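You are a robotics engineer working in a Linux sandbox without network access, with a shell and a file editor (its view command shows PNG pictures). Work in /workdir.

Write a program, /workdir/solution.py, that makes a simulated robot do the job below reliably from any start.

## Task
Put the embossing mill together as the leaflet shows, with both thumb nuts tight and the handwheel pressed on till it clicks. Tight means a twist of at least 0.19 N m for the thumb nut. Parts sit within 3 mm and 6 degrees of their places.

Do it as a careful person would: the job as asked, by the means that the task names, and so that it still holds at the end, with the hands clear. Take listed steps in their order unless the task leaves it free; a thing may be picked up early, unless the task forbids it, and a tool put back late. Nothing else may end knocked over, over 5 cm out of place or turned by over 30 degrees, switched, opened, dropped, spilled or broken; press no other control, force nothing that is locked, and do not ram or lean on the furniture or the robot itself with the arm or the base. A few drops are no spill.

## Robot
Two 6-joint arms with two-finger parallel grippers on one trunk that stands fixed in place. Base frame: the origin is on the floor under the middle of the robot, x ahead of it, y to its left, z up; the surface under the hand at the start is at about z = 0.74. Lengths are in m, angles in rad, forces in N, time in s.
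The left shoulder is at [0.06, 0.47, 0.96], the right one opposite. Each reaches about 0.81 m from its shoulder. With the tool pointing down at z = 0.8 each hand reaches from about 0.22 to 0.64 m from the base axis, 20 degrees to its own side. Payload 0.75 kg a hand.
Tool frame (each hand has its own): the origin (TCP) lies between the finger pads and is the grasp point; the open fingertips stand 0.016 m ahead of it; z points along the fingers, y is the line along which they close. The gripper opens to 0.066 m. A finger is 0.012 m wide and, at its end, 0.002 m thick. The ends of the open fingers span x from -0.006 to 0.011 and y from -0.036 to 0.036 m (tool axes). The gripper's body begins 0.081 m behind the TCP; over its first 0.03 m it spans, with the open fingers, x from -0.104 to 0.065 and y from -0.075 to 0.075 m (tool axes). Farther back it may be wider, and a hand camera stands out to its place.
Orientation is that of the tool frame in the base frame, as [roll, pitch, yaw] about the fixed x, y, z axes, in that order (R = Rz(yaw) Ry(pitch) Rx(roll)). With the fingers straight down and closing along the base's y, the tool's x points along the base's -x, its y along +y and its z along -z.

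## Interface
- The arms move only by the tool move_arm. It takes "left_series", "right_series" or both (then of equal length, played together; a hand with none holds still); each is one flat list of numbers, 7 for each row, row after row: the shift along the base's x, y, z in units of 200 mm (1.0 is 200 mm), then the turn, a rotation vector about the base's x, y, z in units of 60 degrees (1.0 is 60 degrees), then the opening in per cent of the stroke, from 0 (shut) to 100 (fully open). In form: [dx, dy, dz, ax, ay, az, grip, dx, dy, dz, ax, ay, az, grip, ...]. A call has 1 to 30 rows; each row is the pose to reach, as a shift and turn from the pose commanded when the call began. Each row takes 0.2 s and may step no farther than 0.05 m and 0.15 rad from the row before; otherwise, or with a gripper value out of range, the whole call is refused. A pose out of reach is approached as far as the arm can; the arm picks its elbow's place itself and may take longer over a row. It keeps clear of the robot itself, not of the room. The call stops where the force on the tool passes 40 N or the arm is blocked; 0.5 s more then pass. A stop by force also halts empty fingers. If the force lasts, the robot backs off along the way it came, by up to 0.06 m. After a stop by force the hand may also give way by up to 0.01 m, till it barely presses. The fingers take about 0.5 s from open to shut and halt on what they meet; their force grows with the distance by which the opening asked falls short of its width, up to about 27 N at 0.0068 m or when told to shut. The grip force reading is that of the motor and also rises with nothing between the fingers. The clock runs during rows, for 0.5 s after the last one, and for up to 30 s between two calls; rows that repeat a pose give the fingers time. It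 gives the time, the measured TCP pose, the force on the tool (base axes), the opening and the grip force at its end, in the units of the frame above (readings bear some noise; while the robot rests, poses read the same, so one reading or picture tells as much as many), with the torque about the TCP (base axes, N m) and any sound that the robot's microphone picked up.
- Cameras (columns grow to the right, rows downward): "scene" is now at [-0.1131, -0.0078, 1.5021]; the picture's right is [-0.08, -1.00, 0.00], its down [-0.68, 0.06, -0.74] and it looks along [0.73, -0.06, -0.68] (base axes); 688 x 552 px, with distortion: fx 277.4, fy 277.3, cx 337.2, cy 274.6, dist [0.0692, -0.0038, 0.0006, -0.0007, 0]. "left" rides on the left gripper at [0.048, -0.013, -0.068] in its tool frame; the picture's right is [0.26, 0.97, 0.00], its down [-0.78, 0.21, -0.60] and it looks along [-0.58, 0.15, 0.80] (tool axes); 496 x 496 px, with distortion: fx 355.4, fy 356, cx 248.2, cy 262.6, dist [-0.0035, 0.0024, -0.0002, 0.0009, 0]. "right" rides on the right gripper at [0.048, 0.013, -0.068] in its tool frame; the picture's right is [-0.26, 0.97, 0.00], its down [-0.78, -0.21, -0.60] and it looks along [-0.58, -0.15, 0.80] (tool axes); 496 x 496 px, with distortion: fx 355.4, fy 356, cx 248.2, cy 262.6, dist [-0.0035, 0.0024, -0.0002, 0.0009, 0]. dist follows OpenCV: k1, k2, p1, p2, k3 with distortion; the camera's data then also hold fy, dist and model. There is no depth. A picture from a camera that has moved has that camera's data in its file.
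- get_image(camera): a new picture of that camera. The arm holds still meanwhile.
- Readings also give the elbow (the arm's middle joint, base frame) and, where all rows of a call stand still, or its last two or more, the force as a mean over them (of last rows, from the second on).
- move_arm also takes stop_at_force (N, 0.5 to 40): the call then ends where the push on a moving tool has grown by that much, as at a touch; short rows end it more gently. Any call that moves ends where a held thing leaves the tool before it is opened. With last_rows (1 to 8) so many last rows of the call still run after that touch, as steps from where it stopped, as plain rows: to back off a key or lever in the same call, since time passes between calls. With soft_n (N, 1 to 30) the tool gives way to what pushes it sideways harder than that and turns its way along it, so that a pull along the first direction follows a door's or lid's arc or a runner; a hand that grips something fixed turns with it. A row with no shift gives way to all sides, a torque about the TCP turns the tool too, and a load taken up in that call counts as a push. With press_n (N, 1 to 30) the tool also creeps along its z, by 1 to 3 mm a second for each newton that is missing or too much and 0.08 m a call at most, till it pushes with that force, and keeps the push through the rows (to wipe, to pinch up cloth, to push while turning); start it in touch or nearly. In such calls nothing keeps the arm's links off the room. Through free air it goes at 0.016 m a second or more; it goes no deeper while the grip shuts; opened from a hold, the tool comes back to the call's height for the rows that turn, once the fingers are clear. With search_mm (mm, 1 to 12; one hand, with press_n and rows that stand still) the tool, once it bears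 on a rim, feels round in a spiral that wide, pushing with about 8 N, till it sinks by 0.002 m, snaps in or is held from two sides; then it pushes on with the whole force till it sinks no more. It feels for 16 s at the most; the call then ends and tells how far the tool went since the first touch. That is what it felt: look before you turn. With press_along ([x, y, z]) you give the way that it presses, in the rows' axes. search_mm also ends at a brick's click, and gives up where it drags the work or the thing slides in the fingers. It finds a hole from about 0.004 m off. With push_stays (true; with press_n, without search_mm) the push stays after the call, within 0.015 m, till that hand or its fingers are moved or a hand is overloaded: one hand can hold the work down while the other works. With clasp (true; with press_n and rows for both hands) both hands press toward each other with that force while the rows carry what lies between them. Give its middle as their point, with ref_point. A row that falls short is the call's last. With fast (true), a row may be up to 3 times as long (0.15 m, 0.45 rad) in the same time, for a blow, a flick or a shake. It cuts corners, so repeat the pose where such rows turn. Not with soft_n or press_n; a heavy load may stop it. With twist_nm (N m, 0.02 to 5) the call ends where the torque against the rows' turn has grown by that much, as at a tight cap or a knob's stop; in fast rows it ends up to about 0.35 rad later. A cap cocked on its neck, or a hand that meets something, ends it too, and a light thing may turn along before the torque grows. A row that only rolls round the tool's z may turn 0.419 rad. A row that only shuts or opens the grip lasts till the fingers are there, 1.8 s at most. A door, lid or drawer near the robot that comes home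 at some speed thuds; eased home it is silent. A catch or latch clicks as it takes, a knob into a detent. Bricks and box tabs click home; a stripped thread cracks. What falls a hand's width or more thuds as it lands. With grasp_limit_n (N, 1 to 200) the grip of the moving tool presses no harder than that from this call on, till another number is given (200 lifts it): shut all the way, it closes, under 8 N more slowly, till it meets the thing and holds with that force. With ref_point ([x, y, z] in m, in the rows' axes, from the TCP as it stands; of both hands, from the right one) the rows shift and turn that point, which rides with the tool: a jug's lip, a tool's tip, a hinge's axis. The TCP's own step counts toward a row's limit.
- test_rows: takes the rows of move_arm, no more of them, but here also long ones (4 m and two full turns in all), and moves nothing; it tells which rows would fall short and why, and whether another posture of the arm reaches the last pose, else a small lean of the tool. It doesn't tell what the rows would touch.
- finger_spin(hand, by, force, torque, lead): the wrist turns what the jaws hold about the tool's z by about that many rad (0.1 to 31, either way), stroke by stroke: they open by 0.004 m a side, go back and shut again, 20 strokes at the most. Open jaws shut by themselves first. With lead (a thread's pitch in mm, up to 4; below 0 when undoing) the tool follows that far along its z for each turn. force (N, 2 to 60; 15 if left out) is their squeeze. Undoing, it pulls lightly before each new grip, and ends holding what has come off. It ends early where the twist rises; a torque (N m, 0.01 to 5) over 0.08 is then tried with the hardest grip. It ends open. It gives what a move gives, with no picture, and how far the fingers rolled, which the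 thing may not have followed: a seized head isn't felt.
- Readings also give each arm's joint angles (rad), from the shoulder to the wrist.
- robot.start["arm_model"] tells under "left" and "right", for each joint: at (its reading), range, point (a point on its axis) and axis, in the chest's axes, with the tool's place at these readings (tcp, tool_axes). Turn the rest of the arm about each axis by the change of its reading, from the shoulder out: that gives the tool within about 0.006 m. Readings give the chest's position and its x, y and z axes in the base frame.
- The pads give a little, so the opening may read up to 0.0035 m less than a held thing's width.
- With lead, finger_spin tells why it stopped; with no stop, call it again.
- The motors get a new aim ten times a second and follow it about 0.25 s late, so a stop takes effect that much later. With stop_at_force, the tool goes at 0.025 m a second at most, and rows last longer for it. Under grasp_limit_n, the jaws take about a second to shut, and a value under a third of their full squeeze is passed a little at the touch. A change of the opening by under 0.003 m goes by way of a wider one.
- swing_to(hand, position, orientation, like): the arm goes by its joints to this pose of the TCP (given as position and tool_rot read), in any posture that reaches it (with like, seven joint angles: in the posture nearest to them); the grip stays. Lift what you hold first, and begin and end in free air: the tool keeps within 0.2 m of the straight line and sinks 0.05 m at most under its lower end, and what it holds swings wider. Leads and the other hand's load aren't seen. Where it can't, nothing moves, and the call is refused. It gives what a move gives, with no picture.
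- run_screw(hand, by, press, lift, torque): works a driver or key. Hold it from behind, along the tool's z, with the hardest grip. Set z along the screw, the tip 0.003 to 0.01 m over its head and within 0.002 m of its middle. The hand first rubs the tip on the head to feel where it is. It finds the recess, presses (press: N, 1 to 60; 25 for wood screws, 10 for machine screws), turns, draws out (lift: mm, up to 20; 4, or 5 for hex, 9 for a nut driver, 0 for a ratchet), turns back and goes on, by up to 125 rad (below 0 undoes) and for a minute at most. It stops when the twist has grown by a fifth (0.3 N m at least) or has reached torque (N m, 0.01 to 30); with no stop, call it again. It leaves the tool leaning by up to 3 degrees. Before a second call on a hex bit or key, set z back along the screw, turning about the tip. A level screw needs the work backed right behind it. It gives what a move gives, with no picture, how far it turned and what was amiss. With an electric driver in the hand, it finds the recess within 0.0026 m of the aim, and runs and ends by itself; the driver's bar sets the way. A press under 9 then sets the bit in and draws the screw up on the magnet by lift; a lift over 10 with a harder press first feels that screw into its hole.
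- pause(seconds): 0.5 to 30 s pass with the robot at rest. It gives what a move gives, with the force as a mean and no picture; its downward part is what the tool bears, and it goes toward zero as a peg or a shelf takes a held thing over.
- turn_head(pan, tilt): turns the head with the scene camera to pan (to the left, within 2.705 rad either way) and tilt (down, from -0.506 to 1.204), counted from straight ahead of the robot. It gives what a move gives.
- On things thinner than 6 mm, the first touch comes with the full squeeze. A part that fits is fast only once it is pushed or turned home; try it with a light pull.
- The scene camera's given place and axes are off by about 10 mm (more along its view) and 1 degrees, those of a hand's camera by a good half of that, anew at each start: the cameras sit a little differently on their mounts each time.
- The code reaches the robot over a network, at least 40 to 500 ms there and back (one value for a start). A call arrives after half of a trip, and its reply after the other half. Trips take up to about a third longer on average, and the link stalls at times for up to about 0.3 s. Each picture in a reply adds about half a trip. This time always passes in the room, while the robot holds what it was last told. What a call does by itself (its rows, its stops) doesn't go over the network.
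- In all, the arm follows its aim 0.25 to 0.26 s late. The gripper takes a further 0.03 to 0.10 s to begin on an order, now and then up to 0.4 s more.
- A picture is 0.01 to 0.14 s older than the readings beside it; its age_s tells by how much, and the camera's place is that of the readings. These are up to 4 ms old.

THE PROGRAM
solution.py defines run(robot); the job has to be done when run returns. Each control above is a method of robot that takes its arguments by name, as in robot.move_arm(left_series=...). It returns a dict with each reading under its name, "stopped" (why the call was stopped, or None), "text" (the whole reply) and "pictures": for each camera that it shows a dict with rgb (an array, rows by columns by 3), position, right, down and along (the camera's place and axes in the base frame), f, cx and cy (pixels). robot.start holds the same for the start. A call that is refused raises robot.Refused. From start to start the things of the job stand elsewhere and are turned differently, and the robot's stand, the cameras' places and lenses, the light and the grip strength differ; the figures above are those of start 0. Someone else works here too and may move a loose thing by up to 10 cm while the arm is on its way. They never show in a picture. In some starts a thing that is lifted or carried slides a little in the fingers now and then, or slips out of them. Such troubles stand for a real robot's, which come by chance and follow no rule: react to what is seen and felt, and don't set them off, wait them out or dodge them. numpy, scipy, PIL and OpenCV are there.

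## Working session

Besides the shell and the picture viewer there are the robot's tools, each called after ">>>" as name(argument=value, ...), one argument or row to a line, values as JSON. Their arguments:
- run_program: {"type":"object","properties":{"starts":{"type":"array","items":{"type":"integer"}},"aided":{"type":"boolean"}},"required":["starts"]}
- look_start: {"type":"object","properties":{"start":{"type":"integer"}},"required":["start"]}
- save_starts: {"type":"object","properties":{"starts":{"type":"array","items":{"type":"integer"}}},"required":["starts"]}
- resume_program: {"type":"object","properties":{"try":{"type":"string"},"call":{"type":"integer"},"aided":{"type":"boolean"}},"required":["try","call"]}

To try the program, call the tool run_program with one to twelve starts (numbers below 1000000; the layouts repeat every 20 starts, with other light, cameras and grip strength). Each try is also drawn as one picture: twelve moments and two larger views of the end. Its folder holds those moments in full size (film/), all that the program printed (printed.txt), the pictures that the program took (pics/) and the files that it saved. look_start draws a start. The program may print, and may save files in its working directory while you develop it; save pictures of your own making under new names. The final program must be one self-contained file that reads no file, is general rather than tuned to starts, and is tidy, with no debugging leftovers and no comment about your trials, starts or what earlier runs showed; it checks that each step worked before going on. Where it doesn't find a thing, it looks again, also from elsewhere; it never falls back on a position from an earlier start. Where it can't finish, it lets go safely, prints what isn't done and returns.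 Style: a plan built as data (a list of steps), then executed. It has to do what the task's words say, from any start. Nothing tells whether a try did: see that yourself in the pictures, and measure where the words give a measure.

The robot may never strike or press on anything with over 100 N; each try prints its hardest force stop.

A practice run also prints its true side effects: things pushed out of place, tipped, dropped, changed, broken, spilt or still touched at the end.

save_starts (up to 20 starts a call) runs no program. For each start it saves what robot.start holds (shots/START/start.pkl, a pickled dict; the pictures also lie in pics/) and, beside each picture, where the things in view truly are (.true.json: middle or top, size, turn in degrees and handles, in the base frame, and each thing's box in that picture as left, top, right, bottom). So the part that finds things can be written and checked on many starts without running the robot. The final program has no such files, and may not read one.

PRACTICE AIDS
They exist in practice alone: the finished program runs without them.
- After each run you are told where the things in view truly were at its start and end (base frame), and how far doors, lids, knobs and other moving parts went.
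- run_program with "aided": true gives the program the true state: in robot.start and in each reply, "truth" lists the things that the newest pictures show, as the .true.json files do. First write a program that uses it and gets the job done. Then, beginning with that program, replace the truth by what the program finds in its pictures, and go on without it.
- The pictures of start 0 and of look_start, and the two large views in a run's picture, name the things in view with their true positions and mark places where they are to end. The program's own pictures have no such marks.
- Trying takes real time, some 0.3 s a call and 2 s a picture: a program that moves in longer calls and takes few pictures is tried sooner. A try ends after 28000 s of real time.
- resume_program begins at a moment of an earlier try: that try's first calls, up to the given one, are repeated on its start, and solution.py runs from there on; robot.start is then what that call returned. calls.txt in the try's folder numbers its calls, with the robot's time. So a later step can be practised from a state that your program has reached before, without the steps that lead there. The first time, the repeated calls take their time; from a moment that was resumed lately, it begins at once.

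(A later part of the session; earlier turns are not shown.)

```bash
cd /workdir; cat src/f_arm.py src/g_planning.py
```

```text
# ---------------------------------------------------------------- the arms

SHOULDERS = {'left': np.array([60.0, 470.0, 960.0]), 'right': np.array([60.0, -470.0, 960.0])}
UPPER_ARM, FOREARM, HAND = np.array([59.6, 0.0, 300.0]), 300.0, 199.8
LOWER = np.array([-2.9, -1.7, 0.5, -2.2, 0.3, -2.97])       # the joint ranges that are used
UPPER = np.array([2.9, 1.18, 3.0, 2.2, 2.13, 2.97])
MOUNTS = {'left': pose((47.7, -12.4, -68.2), rotation((-0.5439, -0.4185, 1.264))),
          'right': pose((47.6, 12.7, -67.1), rotation((-0.4483, -0.5822, 1.7591)))}
DOWN = turn(EY, 180)
STROKE = 66.0
SKY = TABLE + 140       # above this height the hands travel freely


class Trouble(Exception):
    """Something did not go as meant, and the step has to be tried anew."""


def about_y(a):
    return np.array([[np.cos(a), 0, np.sin(a)], [0, 1, 0], [-np.sin(a), 0, np.cos(a)]])


def about_z(a):
    return np.array([[np.cos(a), -np.sin(a), 0], [np.sin(a), np.cos(a), 0], [0, 0, 1]])


def forward(side, q):
    upper = about_z(q[0]) @ about_y(q[1])
    fore = upper @ about_y(q[2])
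    axes = fore @ about_z(q[3]) @ about_y(q[4]) @ about_z(q[5])
    return pose(SHOULDERS[side] + upper @ UPPER_ARM + FOREARM * fore[:, 2] + HAND * axes[:, 2], axes)


def inverse(side, T):
    wrist = T[:3, 3] - HAND * T[:3, 2] - SHOULDERS[side]
    upper, crook = np.linalg.norm(UPPER_ARM), np.arctan2(UPPER_ARM[0], UPPER_ARM[2])
    bend = np.arccos(np.clip((wrist @ wrist - upper ** 2 - FOREARM ** 2) / (2 * upper * FOREARM), -1, 1))
    pan = np.arctan2(wrist[1], wrist[0])
    lift = (np.arctan2(np.hypot(*wrist[:2]), wrist[2])
            - np.arctan2(FOREARM * np.sin(bend), upper + FOREARM * np.cos(bend)))
    M = (about_z(pan) @ about_y(lift + bend)).T @ T[:3, :3]
    return np.array([pan, lift - crook, bend + crook, np.arctan2(M[1, 2], M[0, 2]),
                     np.arccos(np.clip(M[2, 2], -1, 1)), np.arctan2(M[2, 1], -M[2, 0])])


def jacobian(side, q):
    T = forward(side, q)
    return np.array([difference(forward(side, q + 1e-5 * e), T) for e in np.eye(6)]).T * 1e5


class Arm:
    """One arm.  Joint angles are as read; the true ones differ by the offsets.

    A joint comes to rest sag beyond its command, and trails it by up to its friction band.
    """

    BAND = np.array([2, 14, 4.5, 2.5, 2.5, 3]) * 1e-3

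    def __init__(self, robot, side):
        self.robot, self.side = robot, side
        self.offsets, self.mount, self.white = np.zeros(6), MOUNTS[side], None
        self.sag, self.slack = np.array([0, 0.02, 0.01, 0, 0, 0]), np.zeros(6)
        self.opening = self.gripped = STROKE    # the opening asked for, and the one at which the fingers last shut
        self.held, self.hold = None, None       # the thing in the hand, and its pose in the tool frame
        self.grip = None                        # the tool's pose on that thing, as it was planned
        self.read(robot.start)
        self.command, self.adrift = self.joints - self.sag, True

    def read(self, reply):
        sign = -1 if self.side == 'left' else 1
        q = np.array(reply[self.side + '_joint angles'])[[0, 1, 3, 4, 5, 6]] * [sign, 1, 1, sign, 1, sign]
        J = jacobian(self.side, q)[:3]
        miss = np.array(reply[self.side + '_position']) * 1000 - forward(self.side, q)[:3, 3]
        self.joints = q + J.T @ np.linalg.solve(J @ J.T + 1e4 * np.eye(3), miss)
        self.width = reply[self.side + '_grip_width'] * 1000
        self.reply = reply

    def at(self, q):
        return forward(self.side, q + self.offsets)

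    @property
    def tool(self):
        return self.at(self.joints)

    def solve(self, T):
        return inverse(self.side, T) - self.offsets

    def strain(self, T):
        """What a pose costs: nothing in mid range, and infinitely much out of reach."""
        q = self.solve(T)
        margin = np.minimum(q - LOWER, UPPER - q)
        if margin.min() < 0 or q[2] + self.offsets[2] < LOWER[2]:
            return np.inf
        return float((np.maximum(0, 1 - margin / [0.3, 0.2, 0.45, 1.5, 0.5, 0.4]) ** 2).sum() * 4)

    def picture(self):
        data = self.robot.get_image(camera=self.side)['pictures'][self.side]
        fingers = [(finger_shape(round(self.width, 1), 0.8), self.tool)]
        return Picture(data, self.tool @ self.mount, fingers, self.white)

    # -- moving

    def rows(self, commands):
        start = forward(self.side, self.command)
        twists = [difference(forward(self.side, q), start) for q in commands]
        return [float(v) for t in twists for v in (*t[:3] / 200, *t[3:] / np.radians(60), 100 * self.opening / STROKE)]

    def answered(self, reply, command):
        self.read(reply)
        self.command = command
        if reply['stopped']:
            self.command, self.slack, self.adrift = self.joints - self.sag, np.zeros(6), True
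            raise Trouble(f'the {self.side} arm was stopped: {reply["stopped"]}')

    def send(self, commands, **options):
        jump = difference(forward(self.side, commands[0]), forward(self.side, self.command))
        count = 1 + int(max(np.linalg.norm(jump[:3]) / 35, np.linalg.norm(jump[3:]) / 0.11))
        commands = [self.command + (commands[0] - self.command) * i / count for i in range(1, count)] + commands
        for first in range(0, len(commands), 24):
            some = commands[first:first + 24]
            self.answered(self.robot.move_arm(**{self.side + '_series': self.rows(some)}, **options), some[-1])

    def commands(self, path, stride):
        """Commands that lead through the joint path, in steps that make up for sag and friction."""
        q, commands = self.joints, []
        for target in path:
            turned = np.abs(target - q) @ [1, 1, 1, 1, 1, 1]
            between = [self.at(q + t * (target - q)) for t in np.linspace(0, 1, 2 + int(turned / 0.3))]
            steps = np.array([difference(A, B) for A, B in zip(between[1:], between)])
            count = int(np.ceil(len(steps) * max(np.linalg.norm(steps[:, :3], axis=1).max() / stride,
                                                 np.linalg.norm(steps[:, 3:], axis=1).max() / 0.09, 1e-3)))
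            for i in range(1, count + 1):
                self.slack = np.clip(self.slack + 14 * (target - q) / count, -0.9 * self.BAND, 0.9 * self.BAND)
                commands.append(q + (target - q) * i / count - self.sag + self.slack)
            q = target
        return commands

    def follow(self, path, stride=28.0, free=True):
        """Runs through a joint path.  In free air the outcome also corrects the sag."""
        before = path[-2] if len(path) > 1 else self.joints
        commands = self.commands(path, stride)
        self.send(commands + commands[-1:] * (1 + (len(commands) > 4)))
        if free:
            moved, lead = self.joints - before, self.command - self.joints
            sliding = moved * np.sign(path[-1] - before) > 0.002 + self.BAND / 2
            self.slack = np.where(sliding, np.sign(moved) * self.BAND, np.clip(lead + self.sag, -self.BAND, self.BAND))
            self.sag = self.slack - lead

    def line(self, T, start=None):
        """The joint path of a straight move."""
        start = self.tool if start is None else start
        twist = difference(T, start)
        count = 1 + int(np.linalg.norm(twist[:3]) / 15)
        path = [self.solve(nudged(start, twist * i / count)) for i in range(1, count + 1)]
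        if any(q[2] + self.offsets[2] < 0.3 or (q < LOWER - 0.2).any() or (q > UPPER + 0.07).any() for q in path):
            raise Trouble(f'the {self.side} arm cannot reach that far')
        return path

    def move(self, T, stride=20.0, free=True):
        self.follow(self.line(T), stride, free)

    def lowest(self, T):
        points = [apply(T, np.concatenate(hand_shape(STROKE).corners))]
        if self.held:
            points.append(apply(T @ self.hold, self.held.kind.corners))
        return np.concatenate(points)[:, 2].min()

    def raised(self, T):
        """The pose lifted to travelling height, and drawn toward the shoulder if reach calls for it."""
        T = shift(z=max(0, SKY - self.lowest(T))) @ T
        inward = unit((SHOULDERS[self.side] - T[:3, 3]) * [1, 1, 0])
        for _ in range(30):
            if self.solve(T)[2] + min(self.offsets[2], 0) >= LOWER[2]:
                break
            T = shift(*5 * inward) @ T
        return T

    def travel(self, T):
        """Goes to a pose by way of the free air above the bench."""
        if self.adrift:
            self.anchor()
        self.follow([self.solve(U) for U in (self.raised(self.tool), self.raised(T), T)])

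    def anchor(self):
        """Rises into free air and sets the robot's commanded pose outright, so that rows count from a known one."""
        self.follow([self.solve(self.raised(shift(z=10) @ self.tool))], free=False)
        command = self.joints - self.sag
        T = forward(self.side, command)
        self.answered(self.robot.swing_to(hand=self.side, position=(T[:3, 3] / 1000).tolist(),
                                          orientation=Rotation.from_matrix(T[:3, :3]).as_euler('xyz').tolist()), command)
        self.slack, self.adrift = np.zeros(6), False

    def settle(self, T, tolerance=0.4, loose=EZ, tries=5):
        """Brings the tool to a near pose in small steps; along the loose direction it may be farther off."""
        weight = np.zeros((6, 6))
        weight[:3, :3], weight[3:, 3:] = np.eye(3) - 0.72 * np.outer(loose, loose), 35 * np.eye(3)
        for _ in range(tries):
            miss = weight @ difference(T, self.tool)
            if np.linalg.norm(miss) < tolerance:
                break
            if np.linalg.norm(miss) > 2.5:
                self.move(T, stride=8.0)
                continue
            J = weight @ jacobian(self.side, self.joints + self.offsets)
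            step = np.linalg.solve(J.T @ J + np.diag((1800 * self.BAND) ** 2 * 10), J.T @ miss)
            self.follow([self.joints + step * (np.abs(step) > 0.0003)])

    def push(self, vector):
        """Shifts the command, whether the tool can follow or not."""
        self.send([inverse(self.side, shift(*vector) @ forward(self.side, self.command))])

    def roll(self, angle, stride=0.4):
        """Turns the last joint alone, to that angle."""
        change = angle - self.command[5]
        count = 1 + int(abs(change) / stride)
        axis = forward(self.side, self.command)[:3, 2] / np.radians(60)
        rows = [float(v) for i in [*range(1, count + 1), count]
                for v in (0, 0, 0, *axis * change * i / count, 100 * self.opening / STROKE)]
        self.answered(self.robot.move_arm(**{self.side + '_series': rows}), np.r_[self.command[:5], angle])

    @property
    def twist(self):
        """The torque with which the tool turns things about its axis, in N m."""
        return -np.array(self.reply[self.side + '_wrist_torque']) @ self.tool[:3, 2]

    def relax(self):
        """Stops pushing: commands the place where the arm is."""
        self.slack = np.zeros(6)
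        count = 2 + int(np.abs(self.joints - self.sag - self.command).max() / 0.02)
        self.send([self.command + t * (self.joints - self.sag - self.command) for t in np.linspace(0, 1, count)[1:]])

    def open(self, width=STROKE):
        self.opening = min(width, STROKE)
        self.send([self.command])

    def shut(self, limit=200):
        self.opening = 0.0
        self.send([self.command], grasp_limit_n=limit)
        self.gripped = self.width


# ---------------------------------------------------------------- choosing grips and views

@dataclass(eq=False)
class Thing:
    kind: Kind
    pose: np.ndarray

    @property
    def body(self):
        return self.kind.shape, self.pose

    @property
    def middle(self):
        return apply(self.pose, self.kind.middle)


@dataclass
class Site:
    """Where a part is to be gripped or let go, and what the hand has to keep clear of there."""
    pose: np.ndarray
    things: list
    floor: float = TABLE
    way: np.ndarray = None      # the direction in which the hand comes and goes; by default its own
    play: float = 7.0           # how far the fingers stand off the part on each side
    upright: bool = False       # the tool has to stand in line with the part


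@dataclass
class Choice:
    arm: Arm
    grip: np.ndarray
    width: float
    tools: list                 # the tool's pose at each site
    cost: float


def gap(shape, T, things):
    """Roughly the least distance between a shape and the things, up to 10 mm."""
    least, points = 10.0, apply(T, shape.edges[:, :3])
    for thing in things:
        local = apply(inv(thing.pose), points)
        corners = thing.kind.corners
        local = local[((local > corners.min(0) - 10) & (local < corners.max(0) + 10)).all(1)]
        if len(local):
            rim = apply(inv(T) @ thing.pose, thing.kind.shape.edges[::2, :3])
            least = min(least, -thing.kind.shape.depth(local).max(), -shape.depth(rim).max())
    return least


def withdrawn(tool, site, distance):
    return shift(*distance * (-tool[:3, 2] if site.way is None else site.way)) @ tool


def crowding(tool, width, site):
    """What it costs that the open hand comes near things on its way in and out."""
    hand = hand_shape(round(min(width + 2 * site.play, STROKE)))
    least = 3 + apply(tool, np.concatenate(hand.corners))[:, 2].min() - site.floor
    least = least if least > 3.5 else -1
    for distance in (0, 12, 30, 55):
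        if least > 0.5:
            least = min(least, gap(hand, withdrawn(tool, site, distance), site.things))
    return max(0.0, 8 - least) ** 2 / 10 if least > 0.5 else np.inf


def choose(arms, kind, sites, grips=None):
    """The arm and grip that serve best at all the sites, or None."""
    options = []
    for arm in arms:
        for hold, width, cost in grips or kind.grips:
            ranked = []
            for site in sites:
                tools = [T for T in (site.pose @ twin @ hold for twin in kind.twins)
                         if T[2, 2] < (-0.995 if site.upright else -0.6)]
                costs = [arm.strain(T) + 0.5 * arm.strain(withdrawn(T, site, 25)) + 6 * (1 + T[2, 2])
                         + (abs(arm.solve(T)[5]) if site.upright else 0) for T in tools]
                ranked.append(sorted((r for r in zip(costs, tools) if r[0] < np.inf), key=lambda r: r[0]))
            if all(ranked):
                options.append((cost + sum(r[0][0] for r in ranked), cost, arm, hold, width, ranked))
    best = None
    for bound, cost, arm, hold, width, ranked in sorted(options, key=lambda option: option[0]):
        if best and bound >= best.cost:
            break
        tools = []
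        for site, candidates in zip(sites, ranked):
            least, tool = np.inf, None
            for strain, T in candidates if cost < np.inf else ():
                if strain < least and (total := strain + crowding(T, width, site)) < least:
                    least, tool = total, T
            cost += least
            tools.append(tool)
        if cost < (best.cost if best else np.inf):
            best = Choice(arm, hold, width, tools, cost)
    return best


def view(arm, point, distance, roll=0.0, lean=0.0):
    """A pose from which the hand's camera sees a point above the fingertips, rolled and leaning about as wished."""
    sight = unit(np.array([12.0, 0, 16]) - arm.mount[:3, 3])
    bearing = np.degrees(np.arctan2(*(point - SHOULDERS[arm.side])[1::-1]))
    rated = []
    for r in range(-150, 151, 15):
        for tilt in range(-10, 51, 10):
            T = turn(EZ, bearing) @ turn(EY, -tilt) @ turn(EZ, r) @ DOWN
            T[:3, 3] = point - apply(T, arm.mount[:3, 3] + distance * sight)
            if arm.lowest(T) > SKY - 5 and T[0, 3] > 240:
                rated.append((arm.strain(T) + abs(r - roll) / 30 + abs(tilt - lean) / 10, T))
    cost, T = min(rated, key=lambda r: r[0], default=(np.inf, None))
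    return T if cost < np.inf else None
```

```bash
cd /workdir; cat src/h_job.py
```

```text
# ---------------------------------------------------------------- seeing where things are

WORKPLACE = shift(328, -25, TABLE) @ turn(EZ, -70)      # where both hands reach all of the frame from above
SCAN = [(560, -60), (580, -310), (600, 200), (380, -200), (380, 170), (560, -440), (580, 340), (690, -50), (340, 0)]


def levelled(T):
    """The frame's pose as it stands on the table."""
    return shift(*apply(T, FRAME.middle)[:2], TABLE) @ turn(EZ, heading(T))


class Bench:
    """The arms, and what they have seen of the frame and the parts."""

    def __init__(self, robot):
        self.robot = robot
        self.arms = [Arm(robot, 'right'), Arm(robot, 'left')]
        self.busy = list(self.arms)         # the arms that are not at their resting places
        self.frame, self.loose = None, []
        self.seats = []                     # (kind, pose in the frame) of the parts put in
        self.sightings = []                 # (arm, joints, camera pose in the frame, number of the frame's stand)
        self.stands = []
        self.built = FRAME                  # the frame with those parts in it
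        self.hints = []                     # places near which a lost part is looked for first

    @property
    def mill(self):
        return [self.frame] + [Thing(kind, self.frame.pose @ seat) for kind, seat in self.seats]

    def add(self, kind, seat):
        self.seats.append((kind, seat))
        self.built = replace(FRAME, shape=FRAME.shape.carrying([(kind.shape, seat) for kind, seat in self.seats]))

    def rest(self, arm):
        side = np.sign(SHOULDERS[arm.side][1])
        arm.travel(shift(290, 330 * side, 970) @ turn(EZ, -30 * side) @ DOWN)
        if arm in self.busy:
            self.busy.remove(arm)

    def use(self, arm):
        """Gives the bench to one arm."""
        for other in list(self.busy):
            if other is not arm:
                self.rest(other)
        self.busy = [arm]

    def look(self, arm, point, distance, roll=0.0, lean=0.0):
        T = view(arm, np.asarray(point, float), distance, roll, lean)
        if T is None:
            return None
        self.use(arm)
        arm.travel(T)
        return arm.picture()

    def by_nearness(self, point):
        return sorted(self.arms, key=lambda arm: (bool(arm.held), np.linalg.norm(SHOULDERS[arm.side][:2] - point[:2])))

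    # -- calibration

    def calibrate_camera(self, arm):
        """Finds the camera's true place on the hand from the fingers' outlines, and the table's colour."""
        self.rest(arm)
        cov = spread(7, 0.35)
        for width in (STROKE, 42, 54, STROKE):
            arm.open(width)
            picture, fingers = arm.picture(), finger_shape(round(arm.width, 1))
            picture.fingers, T = [], arm.tool
            for _ in range(5):
                found = fit(picture, fingers, T, carried(cov, picture.eye, T[:3, 3]), keep=8)
                T = found.pose
                if found.score > 0.65:
                    break
            if found.score > 0.6:
                arm.mount = inv(T) @ picture.camera
                cov = carried(found.cov, T[:3, 3], picture.eye) + spread(0.25, 0.02)
                if arm.white is not None:
                    return arm.open()
                side = np.sign(SHOULDERS[arm.side][1])
                bare = picture.project(np.array([(x, side * y, TABLE) for x in range(250, 430, 6)
                                                 for y in range(120, 390, 6)], float))
                colours = picture.sample(picture.smooth, bare[picture.inside(bare)][None])[0]
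                colours = colours[colours[:, 1] > 0.7 * np.percentile(colours[:, 1], 80)]
                unclipped = colours[colours.max(1) < 248]
                arm.white = np.median(unclipped if len(unclipped) > 20 else colours, 0)
        raise Trouble(f'the {arm.side} camera does not show the fingers clearly')

    def adjust(self):
        """The joint offsets of both arms, and the frame's stands, that best explain all sightings."""
        def misses(x):
            out = [x[:12] / 0.04]
            for arm, joints, camera, stand in self.sightings:
                a, (sx, sy, yaw) = 6 * self.arms.index(arm), x[12:].reshape(-1, 3)[stand]
                seen = shift(sx, sy, TABLE) @ turn(EZ, yaw) @ camera @ inv(arm.mount)
                out.append(difference(seen, forward(arm.side, joints + x[a:a + 6])) / ([1.2] * 3 + [0.005] * 3))
            return np.concatenate(out)
        start = np.concatenate([arm.offsets for arm in self.arms] + self.stands)
        x = least_squares(misses, start, loss='soft_l1', f_scale=2, x_scale='jac').x
        self.arms[0].offsets, self.arms[1].offsets = x[:6], x[6:12]
        self.stands = list(x[12:].reshape(-1, 3))
        self.frame.pose = shift(*self.stands[-1][:2], TABLE) @ turn(EZ, self.stands[-1][2])

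    def sight(self, arm, picture):
        """Adds a sighting of the frame; if it is not where it was, it has a new stand."""
        known = sum(a is arm for a, *_ in self.sightings)
        found = None
        if known:
            cov = carried(spread(5, 1.2), arm.tool[:3, 3], self.frame.pose[:3, 3])
            found = fit(picture, self.built.shape, self.frame.pose, cov)
        if not found or found.score < 0.48:
            found = next(iter(find(picture, self.built, 1.5 if known else 4)), None)
            if not found or found.score < 0.48:
                return False
            flips = [found.pose @ twin for twin in HALF_TURN]
            facing = EX if self.frame is None else self.frame.pose[:3, 1]
            T = max(flips, key=lambda U: U[:3, 1] @ facing)
            found = fit(picture, self.built.shape, T, carried(spread(1, 0.5), picture.eye, T[:3, 3]))
            if known or self.frame is None:
                self.frame = Thing(FRAME, levelled(found.pose))
                self.new_stand()
        self.sightings.append((arm, arm.joints, inv(found.pose) @ picture.camera, len(self.stands) - 1))
        self.adjust()
        return True

    def new_stand(self):
        self.stands.append(np.r_[self.frame.pose[:2, 3], heading(self.frame.pose)])

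    def search_frame(self):
        """Looks over the bench until the frame is seen."""
        points = ([self.frame.pose[:2, 3]] if self.frame else []) + SCAN
        for point in points:
            for arm in self.by_nearness(np.array(point)):
                picture = self.look(arm, (*point, TABLE + 40), 350)
                if picture and self.sight(arm, picture):
                    return
        raise Trouble('the mill frame is not to be seen')

    def measure_frame(self, rolls):
        """Looks at the frame from several sides with each hand, which also calibrates the arms."""
        for arm in sorted(self.arms, key=lambda a: a not in self.busy):
            seen = 0
            for roll in [*rolls, 30, -30, 110, -110]:
                if seen < len(rolls):
                    picture = self.look(arm, self.frame.middle, 290, roll, 10 * (roll == 0))
                    seen += bool(picture and self.sight(arm, picture))
            if not seen:
                raise Trouble(f'the {arm.side} camera does not show the mill frame')

    # -- close looks

    def see_frame(self, arm, picture, seat=None, kind=None):
        """The frame's pose as this picture shows it, close to the hand."""
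        others = [(arm.held.kind.shape, arm.tool @ arm.hold)] if arm.held else []
        others += [(kind.shape, self.frame.pose @ seat)] if kind else []
        T, best = self.frame.pose, None
        for mm, degrees in ((2, 1), (6, 3), (15, 8)):
            cov = carried(spread(2, 0.5), arm.tool[:3, 3], T[:3, 3]) + spread((mm, mm, 0), (0, 0, degrees))
            found = fit(picture, self.built.shape, T, cov, others)
            best = found if best is None or found.score > best.score + 0.03 else best
            if best.score > 0.48:
                break
        if best.score < 0.33:
            raise Trouble('the mill frame is not where it was')
        self.frame.pose = levelled(best.pose)
        return best.pose

    def see_hold(self, arm, picture, frame=None):
        """Renews the pose of the held part in the hand; it may have slid in the fingers."""
        kind, tool = arm.held.kind, arm.tool
        T, pivot = tool @ arm.hold, apply(tool, (3.4, 0, 12))
        others = [] if frame is None else [(self.built.shape, frame)]
        best = None
        for mm, degrees in ((0.6, 1.0), (2.5, 5), (6, 14)):
            cov = carried(spread((mm, 0.4, mm), (1.2, degrees, 1.2), tool), pivot, T[:3, 3])
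            found = fit(picture, kind.shape, T, cov, others)
            best = found if best is None or found.score > best.score + 0.05 else best
            if mm > 1 and best.score > 0.45:
                break
        if best.score < 0.25:
            raise Trouble(f'the {kind.name} is not to be seen in the hand')
        arm.hold = inv(tool) @ kind.nearest(best.pose, T)

    def see_part(self, arm, picture, thing, mm):
        """Renews the pose of a lying part; False if it is not there."""
        kind, others = thing.kind, [t.body for t in self.loose + self.mill if t is not thing]
        best = None
        for scale, tilt in ((1, 0.7), (2.5, 0.7), (1.5, 6)):
            cov = spread(mm * scale, (tilt, tilt, 1.2 * mm * scale))
            found = fit(picture, kind.shape, thing.pose, carried(cov, thing.middle, thing.pose[:3, 3]), others)
            best = found if best is None or found.score > best.score + 0.05 else best
            if best.score > 0.52:
                break
        if best.score > 0.42:
            thing.pose = kind.nearest(best.pose, thing.pose)
        return best.score > 0.42

    # -- surveys

    def note(self, picture, kinds):
        """Enters the loose parts that a picture shows."""
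        for kind in kinds:
            for found in find(picture, kind, others=[thing.body for thing in self.mill]):
                thing = Thing(kind, found.pose)
                near = [t for t in self.loose + self.mill[1:] if np.linalg.norm(t.middle - thing.middle) < 18
                        or t.kind.shape.depth(apply(inv(t.pose), thing.middle[None]))[0] > -3]
                if found.score > 0.45 and not near:
                    self.loose.append(thing)

    def survey(self, wanted, points):
        """Looks at the points, from changing sides, until as many parts of each kind are known as wanted."""
        def missing():
            return [kind for kind, count in wanted.items() if sum(t.kind is kind for t in self.loose) < count]
        for roll in (0, 70, -70):
            for point in points:
                if not missing():
                    return
                for arm in self.by_nearness(np.array(point)):
                    picture = self.look(arm, (*point[:2], TABLE + 20), 310, roll)
                    if picture:
                        self.note(picture, missing())
                        break
        if missing():
            raise Trouble('not to be seen: ' + ', '.join(kind.name for kind in missing()))
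```

```bash
cd /workdir; cat src/i_skills.py src/j_plan.py
```

```text
# ---------------------------------------------------------------- handling

FRICTION_RADIUS = 113.0     # how far from its middle the frame bears on the table
SEATED = 2.9                # a part that is seen this near its seat, and goes no farther, is home
STAGES = [(330, -230), (340, 190), (290, -300), (300, 270), (400, -170), (420, 130), (500, -60)]


def source_site(bench, thing):
    others = [t for t in bench.loose + bench.mill if t is not thing]
    return Site(thing.pose, others, floor=thing.kind.foot(thing.pose), play=4)


def pick(bench, thing, choice):
    """Grips a lying part, steering by two looks at it, and lifts it; False if it does not lie as planned."""
    arm, kind, site = choice.arm, thing.kind, source_site(bench, thing)
    bench.use(arm)
    arm.open()
    planned, hold = thing.pose, inv(choice.tools[0]) @ thing.pose
    arm.travel(withdrawn(choice.tools[0], site, 60))
    for distance, mm in ((24, 4.0), (12, 1.5)):
        if not bench.see_part(arm, arm.picture(), thing, mm):
            bench.loose.remove(thing)
            return False
        off = difference(thing.pose, planned)
        if np.linalg.norm(off[:3]) > 12 or np.linalg.norm(off[3:]) > 0.2:
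            return False
        tool = thing.pose @ inv(hold)
        if distance == 12:
            arm.open(choice.width + 2 * site.play + 1)
        arm.move(withdrawn(tool, site, distance), stride=12)
    arm.settle(withdrawn(tool, site, 10), 0.9, tool[:3, 2], tries=3)
    arm.move(withdrawn(tool, site, 1), stride=4)
    arm.settle(tool, 0.9, np.zeros(3), tries=2)
    arm.shut()
    if abs(arm.width - choice.width) > 4:
        width = arm.width
        arm.open(choice.width + 2 * site.play)
        arm.move(withdrawn(tool, site, 40))
        raise Trouble(f'the fingers shut to {width:.1f} mm on the {kind.name}')
    arm.held, arm.hold = thing, nudged(hold, difference(inv(arm.tool) @ thing.pose, hold) * [1, 0, 1, 0, 1, 0])
    arm.grip = choice.grip
    bench.loose.remove(thing)
    arm.move(shift(z=15) @ arm.tool, stride=6)
    arm.follow([arm.solve(arm.raised(arm.tool))])
    bench.see_hold(arm, arm.picture())
    return True


def let_go(arm, play, way, distance):
    """Opens the fingers a little and draws the hand back."""
    arm.relax()
    arm.held = None
    arm.open(arm.width + 2 * play + 1)
    arm.move(shift(*distance * way) @ arm.tool, stride=8)


def set_down(bench, arm, T):
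    """Puts the held part on the table, at about that pose."""
    thing = arm.held
    tool = T @ inv(arm.hold)
    arm.travel(shift(z=25) @ tool)
    arm.settle(shift(z=8) @ tool, 1.0, tries=3)
    arm.move(shift(z=-4) @ tool, stride=3, free=False)
    thing.pose = arm.tool @ arm.hold
    thing.pose = shift(z=TABLE - thing.kind.foot(thing.pose)) @ thing.pose
    let_go(arm, 6, -tool[:3, 2], 35)
    bench.loose.append(thing)


def put_aside(bench, arm):
    """Frees a hand by setting its part down on a free spot."""
    kind = arm.held.kind
    for site in free_sites(bench, arm.held, SAME):
        choice = choose([arm], kind, [replace(site, floor=TABLE - 6)], [(inv(arm.hold), arm.width, 0)])
        if choice:
            return set_down(bench, arm, choice.tools[0] @ arm.hold)
    raise Trouble(f'there is no room to set the {kind.name} down')


def fetch(bench, step):
    """Gets the step's part into a hand that can put it in, by way of a free spot on the table if need be."""
    kind = step.kind
    for arm in bench.arms:
        if arm.held:
            choice = choose([arm], kind, [target_site(bench, step)], [(arm.grip, arm.width, 0)])
            if choice and arm.strain(choice.tools[0] @ inv(arm.grip) @ inv(kind.nearest(arm.hold, inv(arm.grip)))) < 12:
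                bench.use(arm)
                return choice
            put_aside(bench, arm)
    if not choose(bench.arms, kind, [target_site(bench, step)]):
        bring_frame(bench, step)
    target = target_site(bench, step)
    for _ in range(6):
        if not any(thing.kind is kind for thing in bench.loose):
            bench.survey({kind: 1}, bench.hints + SCAN)
        things = [thing for thing in bench.loose if thing.kind is kind]
        ways = [(choose(bench.arms, kind, [source_site(bench, thing), target]), thing) for thing in things]
        choice, thing = min((way for way in ways if way[0]), key=lambda way: way[0].cost, default=(None, things[0]))
        direct, lying = choice is not None, thing.pose
        choice = choice or staging(bench, thing, target)
        if not pick(bench, thing, choice):
            if thing not in bench.loose:
                bench.survey({kind: len(things)}, [thing.middle] + SCAN)
        elif direct:
            return choice
        else:
            set_down(bench, choice.arm, choice.tools[1] @ inv(choice.tools[0]) @ lying)
    raise Trouble(f'the {kind.name} could not be picked up')


def free_sites(bench, thing, rest):
    """Places on the table where there is room for a part."""
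    kind, others = thing.kind, [t for t in bench.loose + bench.mill if t is not thing]
    for spot in STAGES:
        for yaw in (-90, -45, 0, 45) if kind is not NUT else (0,):
            T = shift(*spot, TABLE - kind.foot(rest)) @ turn(EZ, yaw) @ rest
            if gap(kind.shape, T, others) >= 10:
                yield Site(T, others, play=4)


def staging(bench, thing, target):
    """A grip that takes the part to a spot from which it can be gripped for the target."""
    kind, ways = thing.kind, []
    for site in free_sites(bench, thing, SAME):
        if ways and np.linalg.norm((site.pose - ways[0][2].pose)[:2, 3]) > 1:
            break
        first = choose(bench.arms, kind, [source_site(bench, thing), site])
        second = first and choose(bench.arms, kind, [site, target])
        if second:
            ways.append((first.cost + second.cost, first, site))
    if not ways:
        raise Trouble(f'no grip gets the {kind.name} from where it lies to its place')
    return min(ways, key=lambda way: way[0])[1]


def misfit(kind, T, goal, way):
    """How far the ends of a part stand off the goal along the way, and by how much at most they are off that line."""
    points = kind.middle + np.array([[1], [-1]]) * 0.42 * np.ptp(kind.corners, axis=0) * np.eye(3)[:, None]
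    off = (apply(T, points) - apply(goal, points)).reshape(-1, 3)
    along = off @ way
    return along, np.linalg.norm(off - along[:, None] * way, axis=1).max()


class Insertion:
    """Steers a held part along a straight way to its seat in the frame."""

    def __init__(self, bench, choice, step):
        self.bench, self.arm, self.step, self.kind = bench, choice.arm, step, step.kind
        self.frame = bench.frame.pose
        self.seat = self.kind.nearest(step.seat, inv(self.frame) @ choice.tools[-1] @ self.arm.hold)

    @property
    def way(self):
        return self.frame[:3, :3] @ self.step.way

    @property
    def misfit(self):
        return misfit(self.kind, self.arm.tool @ self.arm.hold, self.frame @ self.seat, self.way)

    @property
    def offset(self):
        return self.misfit[0].mean()

    def tool(self, offset):
        """The tool's pose with the part that far from its seat."""
        return shift(*offset * self.way) @ self.frame @ self.seat @ inv(self.arm.hold)

    def look(self):
        picture = self.arm.picture()
        self.frame = self.bench.see_frame(self.arm, picture)
        self.bench.see_hold(self.arm, picture, self.frame)

    def approach(self):
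        self.arm.travel(self.tool(self.step.contacts[0][0] + 18))
        self.look()

    def align(self, offset, tolerance):
        """Brings the part in line at that distance from its seat, and checks it in a picture."""
        for attempt in range(3):
            self.arm.settle(self.tool(offset), 0.75 * tolerance, self.way, tries=6)
            self.look()
            if self.misfit[1] < tolerance * (1.4 + 0.5 * attempt) and abs(self.offset - offset) < 3:
                return

    def sink(self, depth, patience):
        """Advances the part till it is that far from its seat; while it stands on a rim, it is slid toward its line."""
        self.arm.move(self.tool(depth), stride=3.5, free=False)
        pressed = 0
        while self.offset > depth and pressed < patience:
            before, aside = self.offset, (self.frame @ self.seat - self.arm.tool @ self.arm.hold)[:3, 3]
            aside -= self.way * (aside @ self.way)
            self.arm.push(np.clip(aside * (1.5 if pressed else 0.8), -1.5, 1.5) - self.way * (1.8 if pressed < 3 else 0.4))
            pressed = pressed + 1 if before - self.offset < 0.5 else 0
        return self.offset <= depth

    def back_off(self, contact):
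        self.arm.move(self.tool(contact + 9), stride=6, free=False)
        self.look()

    def enter(self, contact, tolerance):
        """Gets the part past the place where it first meets its guides."""
        for _ in range(4):
            self.align(contact + 4, tolerance)
            if self.sink(max(contact - 4.5, 3), patience=6):
                return
            self.back_off(contact)
        raise Trouble(f'the {self.kind.name} does not go in')

    def home(self):
        self.sink(-2.5, patience=2)
        self.look()
        return self.misfit[0].max() < SEATED

    def run(self):
        self.approach()
        for contact in self.step.contacts:
            self.enter(*contact)
        for _ in range(3):
            if self.home():
                return
            self.back_off(contact[0])
            self.enter(*contact)
        if not self.home():
            raise Trouble(f'the {self.kind.name} sticks {self.offset:.1f} mm short of its seat')


def target_site(bench, step):
    F = bench.frame.pose
    return Site(F @ step.seat, bench.mill, way=F[:3, :3] @ step.way, play=3, upright=step.kind is NUT)


def see_seated(bench, arm, step, offset=0.0):
    """Looks at a part that was let go that far from its seat: the frame's pose, and how far off the part is."""
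    picture = arm.picture()
    frame = bench.see_frame(arm, picture, shift(*offset * step.way) @ step.seat, step.kind)
    goal, way = frame @ step.seat, frame[:3, :3] @ step.way
    found = fit(picture, step.kind.shape, shift(*offset * way) @ goal, spread(1.5, 1.5), [(bench.built.shape, frame)])
    along, aside = misfit(step.kind, step.kind.nearest(found.pose, goal), goal, way)
    print(f'{step.title}: {along.mean():.1f} ({along.max():.1f}) mm along, {aside:.1f} mm aside, score {found.score:.2f}')
    if found.score < 0.35 or aside > 3:
        bench.hints.insert(0, goal[:2, 3])
        raise Trouble(f'the {step.kind.name} is not in its place')
    return frame, along


def check_seat(bench, arm, step):
    frame, along = see_seated(bench, arm, step)
    bench.add(step.kind, step.seat)


def put_in(bench, step):
    choice = fetch(bench, step)
    arm, insertion = choice.arm, Insertion(bench, choice, step)
    insertion.run()
    let_go(arm, 3, insertion.way, min(step.contacts[0][0], 30) + 15)
    arm.open()
    check_seat(bench, arm, step)


def screw_on(bench, step):
    """Sets a nut on its stud and turns it down stroke by stroke."""
    choice = fetch(bench, step)
    arm, insertion = choice.arm, Insertion(bench, choice, step)
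    insertion.approach()
    insertion.enter(*step.contacts[0])
    insertion.sink(3, patience=1)
    insertion.look()
    offset, frame = insertion.offset, insertion.frame
    def say(t): print('   ', t, 'q6', arm.joints[5].round(3), 'lag', ((arm.command - arm.joints) * 1000).round(), 'twist', round(arm.twist, 2), 'F', arm.reply[arm.side + '_contact_force'], 'w', round(arm.width, 1), arm.reply[arm.side + '_grasp_force'], 'tool', (inv(frame) @ arm.tool)[:3, 3].round(1), 't', arm.reply['t'])
    arm.shut(12); say('light')
    for _ in range(12):
        arm.roll(2.6); say('turned')
        if arm.twist > 0.15:
            break
        arm.held = None
        arm.open(40)
        arm.push(9 * EZ)
        arm.roll(0); say('open')
        frame, along = see_seated(bench, arm, step, offset)
        offset = along.mean()
        arm.roll(-2.6)
        T = frame @ shift(z=offset + 22.5) @ step.seat @ DOWN
        T = arm.at(np.r_[arm.solve(T)[:5], -2.6])
        arm.move(T, stride=4)
        arm.settle(T, 1.0, np.zeros(3), tries=3); say('settled')
        arm.shut(12); say('gripped')
        arm.push(-1.5 * EZ)
    arm.held = None
    arm.open(40); arm.roll(1.5); say('open')
    arm.shut(); say('shut')
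    for k in range(14):
        arm.roll(arm.command[5] + 0.03); say('tight')
        if arm.twist > 0.32: break
    arm.send([arm.command] * 5); say('later')
    let_go(arm, 7, EZ, 30)
    arm.open()
    check_seat(bench, arm, step)


def towed(T, hitch, middle):
    """The poses through which the frame slides when it is pulled by a point of its own till its middle is there."""
    path = [T]
    for _ in range(4):
        step = (middle + path[-1][:3, :3] @ hitch - apply(T, hitch)) * [1, 1, 0] / 20
        path = [T]
        for _ in range(20):
            lever = path[-1][:3, :3] @ hitch * [1, 1, 0]
            swing = np.degrees(np.cross(lever, step)[2] / (FRICTION_RADIUS ** 2 + lever @ lever))
            path.append(shift(*step) @ path[-1] @ about(hitch, EZ, swing))
    return path


def towing(bench, middle):
    """The grip on a pillar that brings the frame there best turned, with the pads facing the pull; and its path."""
    start, ways = bench.frame.pose, []
    pull = unit(apply(inv(start), middle))
    for hitch in [np.array([sx * PILLAR[0], sy * PILLAR[1], 39]) for sx in SIGNS for sy in SIGNS]:
        path = towed(start, hitch, middle)
        grips = [(grip(hitch, side * apply(turn(EZ, askew), pull), lean, 5), 16.0, (askew / 20) ** 2 + abs(lean) / 20)
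                 for askew in (0, -15, 15, -30, 30, -45, 45) for side in SIGNS for lean in range(-45, 46, 15)]
        sites = [Site(T, [Thing(kind, T @ seat) for kind, seat in [(FRAME, SAME)] + bench.seats] + bench.loose, play=4)
                 for T in (path[0], path[-1])]
        choice = choose(bench.arms, FRAME, sites, grips)
        if choice:
            ways.append((choice.cost + abs(wrapped(heading(path[-1]) - heading(WORKPLACE))) / 2, choice, path))
    if not ways:
        raise Trouble('the mill frame is out of reach')
    return min(ways, key=lambda way: way[0])[1:]


def tow(bench, middle):
    """Slides the frame over the table by one of its pillars."""
    choice, path = towing(bench, middle)
    arm = choice.arm
    bench.use(arm)
    arm.open()
    arm.travel(path[0] @ choice.grip @ shift(z=-85))
    for distance in (35, 20):
        seen = bench.see_frame(arm, arm.picture())
        arm.move(seen @ choice.grip @ shift(z=-distance), stride=10)
        arm.open(choice.width + 9 + (distance > 20) * 20)
    arm.settle(seen @ choice.grip @ shift(z=-20), 0.9, arm.tool[:3, 2], tries=3)
    arm.move(seen @ choice.grip, stride=5)
    arm.shut()
    hold, lag = inv(path[0]) @ arm.tool, np.zeros(3)
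    for i in (8, 14, 18, 20, 20, 20):
        if abs(arm.width - choice.width) > 4 or np.linalg.norm(lag) > 55:
            break
        aim = shift(*lag) @ path[i] @ hold
        arm.move(aim, stride=9, free=False)
        lag = (aim - arm.tool)[:3, 3] * [1, 1, 0]
        bench.frame.pose = levelled(arm.tool @ inv(hold))
        if np.linalg.norm((path[-1] @ hold - arm.tool)[:2, 3]) < 6:
            break
    let_go(arm, 4, -arm.tool[:3, 2], 45)
    arm.open()
    bench.new_stand()
    bench.search_frame()


def prepare(bench, step):
    for arm in bench.arms:
        if arm.white is None:
            bench.calibrate_camera(arm)
    bench.search_frame()
    bench.measure_frame((0, 75, -75))
    bench.survey(Counter(step.kind for step in PLAN if step.kind), SCAN[1:3] * 2 + SCAN)


def bring_frame(bench, step):
    """Tows the frame straight out from between the boards, and then sideways to the workplace."""
    for _ in range(6):
        off = (WORKPLACE - bench.frame.pose)[:3, 3]
        if np.abs(off).max() < 20:
            return bench.measure_frame((0, 80))
        tow(bench, WORKPLACE[:3, 3] - off * EY * (off[0] < -50))
    raise Trouble('the mill frame does not come to the workplace')


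# ---------------------------------------------------------------- the plan

@dataclass
class Step:
    title: str
    action: callable
    kind: Kind = None
    seat: np.ndarray = None     # the part's pose in the frame
    contacts: tuple = ()        # (distance from the seat where the part meets a guide, how well it has to be in line)
    way: np.ndarray = field(default_factory=lambda: EZ)


SIDES = {'far from the handwheel': -HOUSING, 'by the handwheel': HOUSING}
PLAN = [
    Step('find the frame and the parts', prepare),
    Step('slide the frame within reach of both hands', bring_frame),
    Step('rubber roller', put_in, RUBBER_ROLLER, shift(z=40), ((61, 1.5), (8, 0.7))),
    *[Step(f'bearing {side}', put_in, BEARING, shift(x, 0, 45), ((51, 0.7),)) for side, x in SIDES.items()],
    Step('brass roller', put_in, BRASS_ROLLER, shift(z=72), ((29, 1.5), (7, 0.7))),
    *[Step(f'pressure block {side}', put_in, BLOCK, shift(x, 0, 72), ((24, 0.7),)) for side, x in SIDES.items()],
    *[Step(f'clamp bar {side}', put_in, BAR, shift(x, 0, POST_TOP), ((20, 0.6),)) for side, x in SIDES.items()],
    *[Step(f'thumb nut {side}', screw_on, NUT, shift(x, POST, 104), ((13, 0.6),)) for side, x in SIDES.items()],
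    *[Step(f'feed table {side}', put_in, FEED_TABLE, shift(0, y, 48), ((6, 0.7),))
      for side, y in (('by the studs', PILLAR[1]), ('by the dowels', -PILLAR[1]))],
    Step('handwheel', put_in, WHEEL, shift(68, 0, 72), ((16, 0.7),), EX),
]
ATTEMPTS = 5


def recover(bench):
    """After a trouble: gets the hand clear, notes whether it still holds its part, and looks at the frame anew."""
    for arm in bench.busy:
        if arm.held and arm.width < arm.gripped - 4:
            bench.hints.insert(0, arm.tool[:2, 3])
            arm.held = None
        if not arm.held and arm.opening == 0:
            arm.open(arm.width + 8)
        arm.anchor()
        if not arm.held:
            arm.open()
    if bench.frame:
        bench.search_frame()


def carry_out(bench, step):
    for attempt in range(ATTEMPTS):
        try:
            if attempt:
                recover(bench)
            step.action(bench, step)
            return True
        except (Trouble, bench.robot.Refused) as trouble:
            print(f'{step.title}: {trouble}')
    return False


def run(robot):
    bench, steps = Bench(robot), list(PLAN)
    while steps and carry_out(bench, steps[0]):
        steps.pop(0)
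    if steps:
        print('Not done:', '; '.join(step.title for step in steps))
```

```bash
cd /workdir; cat debug.py; cat v.py; cat lg.sh; cat ed.py; ls runs; ls start0/pics; ls shots/0 shots/0/pics
```

```text
# ======== development appendix
import pickle, time, traceback, base64, zlib
np.set_printoptions(precision=2, suppress=True, linewidth=200)
KINDS = [FRAME, RUBBER_ROLLER, BRASS_ROLLER, BEARING, BLOCK, BAR, NUT, FEED_TABLE, WHEEL]
DBG = dict(log=[], calls=0, pics=[], fits=[], states={}, t0=time.time())
def _name(shape): return next((k.name for k in KINDS if k.shape is shape), 'fingers' if FINGER in shape.stuff else 'mill frame')
def _deg(t): return t * np.r_[1, 1, 1, [57.3] * 3]
class Spy:
    def __init__(s, r): s._r = r; s.start = r.start; s.Refused = r.Refused
    def __getattr__(s, name):
        def f(**kw):
            out = getattr(s._r, name)(**kw); DBG['calls'] += 1
            extra = [l for l in out['text'].split('\n') if not l.startswith(('t:', 'left_', 'right_', 'chest', 'head', 'left j', 'right j'))]
            extra = [l for l in extra if not l.startswith('stops so far')]
            if name != 'get_image' and (extra or out.get('stopped')): print('   reply', name, extra, out.get('stopped'))
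            return out
        return f
_picture = Arm.picture
def picture(self):
    p = _picture(self); p.number = len(DBG['pics'])
    DBG['pics'].append(dict(side=self.side, camera=p.camera, tool=self.tool, width=self.width, white=self.white, call=DBG['calls'], joints=self.joints,
        data=dict(f=p.focal[0], fy=p.focal[1], cx=p.centre[0], cy=p.centre[1], dist=p.dist), png=cv2.imencode('.png', p.rgb)[1]))
    print(f'  P{p.number} {self.side} call {DBG["calls"]} tool {self.tool[:3,3]} w {self.width:.1f}')
    return p
Arm.picture = picture
_fit = fit
def fit(picture, shape, prior, cov, others=(), keep=5):
    f = _fit(picture, shape, prior, cov, others, keep)
    DBG['fits'].append(dict(pic=picture.number, name=_name(shape), prior=prior, cov=cov, others=[(_name(s), T) for s, T in others], pose=f.pose, score=f.score))
    if traceback.extract_stack()[-2].name != 'find':
        print(f'    fit {_name(shape)} {f.score:.2f} n{f.count} d{_deg(difference(f.pose, prior))} sd{_deg(np.sqrt(np.diag(f.cov)))}')
    return f
_follow = Arm.follow
def follow(self, path, stride=28.0, free=True):
    _follow(self, path, stride, free)
    print(f'      mv{"" if free else " contact"} {self.side[0]} c{DBG["calls"]} err {_deg(difference(self.tool, self.at(path[-1])))} F {self.reply[self.side + "_contact_force"]} w {self.width:.1f}')
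Arm.follow = follow
def wrap(cls, name, after):
    old = getattr(cls, name)
    def f(self, *a, **k):
        r = old(self, *a, **k); after(self, *a); return r
    setattr(cls, name, f)
wrap(Insertion, 'look', lambda s: print(f'   => along {s.offset:.2f} ({s.misfit[0].max():.1f}) aside {s.misfit[1]:.2f} off {_deg(difference(inv(s.frame) @ s.arm.tool @ s.arm.hold, s.seat))}'))
wrap(Arm, 'answered', lambda s, *a: DBG['log'].append((DBG['calls'], s.side, s.joints, s.command, s.reply[s.side + '_contact_force'], s.reply[s.side + '_wrist_torque'], s.held and s.held.kind.name)))
wrap(Arm, 'push', lambda s, v: print(f'      push {v} c{DBG["calls"]} tool {s.tool[:3,3]} F {s.reply[s.side + "_contact_force"]}'))
wrap(Bench, 'adjust', lambda s: print('   offsets', s.arms[0].offsets * 1000, s.arms[1].offsets * 1000, s.stands[-1]))
wrap(Bench, 'survey', lambda s, *a: print('   loose', [(t.kind.name, *np.round(t.middle).astype(int).tolist(), round(heading(t.pose))) for t in s.loose]))
wrap(Bench, 'calibrate_camera', lambda s, arm: print('   mount', _deg(difference(arm.mount, MOUNTS[arm.side])), arm.white))
wrap(Arm, 'shut', lambda s, *a: print('   shut', s.width, s.reply[s.side + '_grasp_force']))
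_pick = pick
def pick(bench, thing, choice):
    print(f' pick {thing.kind.name} at {thing.middle} by {choice.arm.side} cost {choice.cost:.1f} grip {choice.grip[:3,3]} leans {[round(angle(T[:3,2],-EZ)) for T in choice.tools]}')
    return _pick(bench, thing, choice)
def _state(b):
    arms = [{k: v for k, v in a.__dict__.items() if k not in ('robot', 'reply', 'held')} for a in b.arms]
    rest = {k: v for k, v in b.__dict__.items() if k not in ('robot', 'arms', 'busy', 'frame', 'loose', 'seats', 'sightings', 'built')}
    return dict(arms=arms, busy=[b.arms.index(a) for a in b.busy], frame=b.frame and b.frame.pose, loose=[(KINDS.index(t.kind), t.pose) for t in b.loose],
                seats=[(KINDS.index(k), T) for k, T in b.seats], sightings=[(b.arms.index(s[0]),) + s[1:] for s in b.sightings], rest=rest)
_run, _init = run, Bench.__init__
def run(robot):
    todo, saved = RESUME
    def init(b, r):
        _init(b, r)
        if saved:
            s = pickle.loads(zlib.decompress(base64.b64decode(saved))); DBG['calls'] = s['calls']
            for a, d in zip(b.arms, s['arms']): a.__dict__.update(d)
            b.busy = [b.arms[i] for i in s['busy']]; b.frame = Thing(FRAME, s['frame']); b.loose = [Thing(KINDS[k], T) for k, T in s['loose']]
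            [b.add(KINDS[k], T) for k, T in s['seats']]; b.sightings = [(b.arms[x[0]],) + x[1:] for x in s['sightings']]; b.__dict__.update(s['rest'])
    Bench.__init__ = init
    globals()['ATTEMPTS'] = ATTEMPTS if len(todo) > 6 else 2
    for i, step in enumerate(PLAN):
        def action(b, step, i=i, old=step.action):
            if i not in DBG['states']: DBG['states'][i] = pickle.loads(pickle.dumps(dict(_state(b), calls=DBG['calls'])))
            if i in todo:
                print(f'=== step {i} {step.title}: call {DBG["calls"]}, {time.time() - DBG["t0"]:.0f} s real, {time.process_time():.0f} s cpu')
                old(b, step)
                DBG['states'][i + 1] = pickle.loads(pickle.dumps(dict(_state(b), calls=DBG['calls'])))
        step.action = action
    try:
        _run(Spy(robot))
    except Exception:
        print(traceback.format_exc()[-900:])
    pickle.dump(DBG, open('dbg.pkl', 'wb'))
    print(f'END {DBG["calls"]} calls, {len(DBG["pics"])} pictures, {time.time() - DBG["t0"]:.0f} s real, {time.process_time():.0f} s cpu')
# viewer: python3 v.py RUN pic[:half] ...   (draws last fits of each kind)
from dev import *
KINDS=[FRAME, RUBBER_ROLLER, BRASS_ROLLER, BEARING, BLOCK, BAR, NUT, FEED_TABLE, WHEEL]
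BY={k.name:k for k in KINDS}
def dbg(run): return pickle.load(open(sorted(glob.glob(f'/workdir/runs/{run}*'))[0]+'/dbg.pkl','rb'))
def pic(D,n):
    p=D['pics'][n]; data=dict(p['data'],rgb=cv2.imdecode(p['png'],1))
    P=Picture(data,p['camera'],[(finger_shape(round(p['width'],1),0.8),p['tool'])],p['white']); P.number=n
    return P
def draw(D,n,half=248,size=496,c=None,dots=True):
    P=pic(D,n); pts=[]; txt=f'P{n}'
    best={}
    for f in D['fits']:
        if f['pic']==n and f['name'] in BY and f['score']>best.get(f['name'],dict(score=-1))['score']: best[f['name']]=f
    for name,f in best.items():
        e=Edges(P,BY[name].shape,f['pose'],[(BY[k].shape,T) for k,T in f['others'] if k in BY])
        if len(e.points) and dots: pts.append((P.project(apply(f['pose'],e.points)),(0,255,255) if name==FRAME.name else (255,0,255)))
        txt+=f' {name.split()[-1]} {f["score"]:.2f}'
    if c is None and half<248: c=P.project(apply(D['pics'][n]['tool'],(3,0,20)))
    return zoom(P.rgb,c,half,size,0.7,pts,txt)
if __name__=='__main__':
    D=dbg(sys.argv[1]); ims=[]
    for a in sys.argv[2:]:
        dots=not a.endswith('n'); a=a.rstrip('n').split(':')
        ims.append(draw(D,int(a[0]),int(a[1]) if len(a)>1 else 248,496 if len(sys.argv)>4 else 700,dots=dots))
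    mont(ims,min(3,len(ims)) if len(ims)!=4 else 2)
def restore(s):
    class R: start=pickle.load(open('/workdir/shots/0/start.pkl','rb'))
    b=Bench(R)
    for a, d in zip(b.arms, s['arms']): a.__dict__.update(d)
    b.busy = [b.arms[i] for i in s['busy']]; b.frame = Thing(FRAME, s['frame']); b.loose = [Thing(KINDS[k], T) for k, T in s['loose']]
    [b.add(KINDS[k], T) for k, T in s['seats']]; b.sightings = [(b.arms[x[0]],) + x[1:] for x in s['sightings']]; b.__dict__.update(s['rest'])
    return b
#!/bin/bash
# lg.sh RUN [from-regex] : compact log
f=$(ls -d runs/$1* | head -1)/printed.txt
grep -vE '^      mv|^    fit|^  P[0-9]|offsets|^      push' $f | cut -c1-${2:-170}
def sub(f,a,b,n=1):
    f=path(f); s=open(f).read(); assert s.count(a)>=1,(f,a); open(f,'w').write(s.replace(a,b) if n==0 else s.replace(a,b,n))
def between(f,a,b,new):
    f=path(f); s=open(f).read(); i=s.index(a); j=s.index(b,i) if b else len(s); open(f,'w').write(s[:i]+new+s[j:])
def path(f):
    import glob
    return glob.glob(f'/workdir/src/{f}_*.py')[0] if len(f)==1 else '/workdir/'+f
002_start1
003_start0
004_start0
005_start0
006_start0
007_start0
007_start1
007_start2
008_start0
009_start0
010_start0
011_start0
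012_start0
013_start0
014_start0
015_start0
016_start0
017_start0
018_start0
019_start0
019_start3
020_start0
021_start0
022_start0
023_start0
000_left.json
000_left.png
000_right.json
000_right.png
000_scene.json
000_scene.png
shots/0:
pics
start.pkl

shots/0/pics:
000_left.json
000_left.png
000_left.true.json
000_right.json
000_right.png
000_right.true.json
000_scene.json
000_scene.png
000_scene.true.json
```

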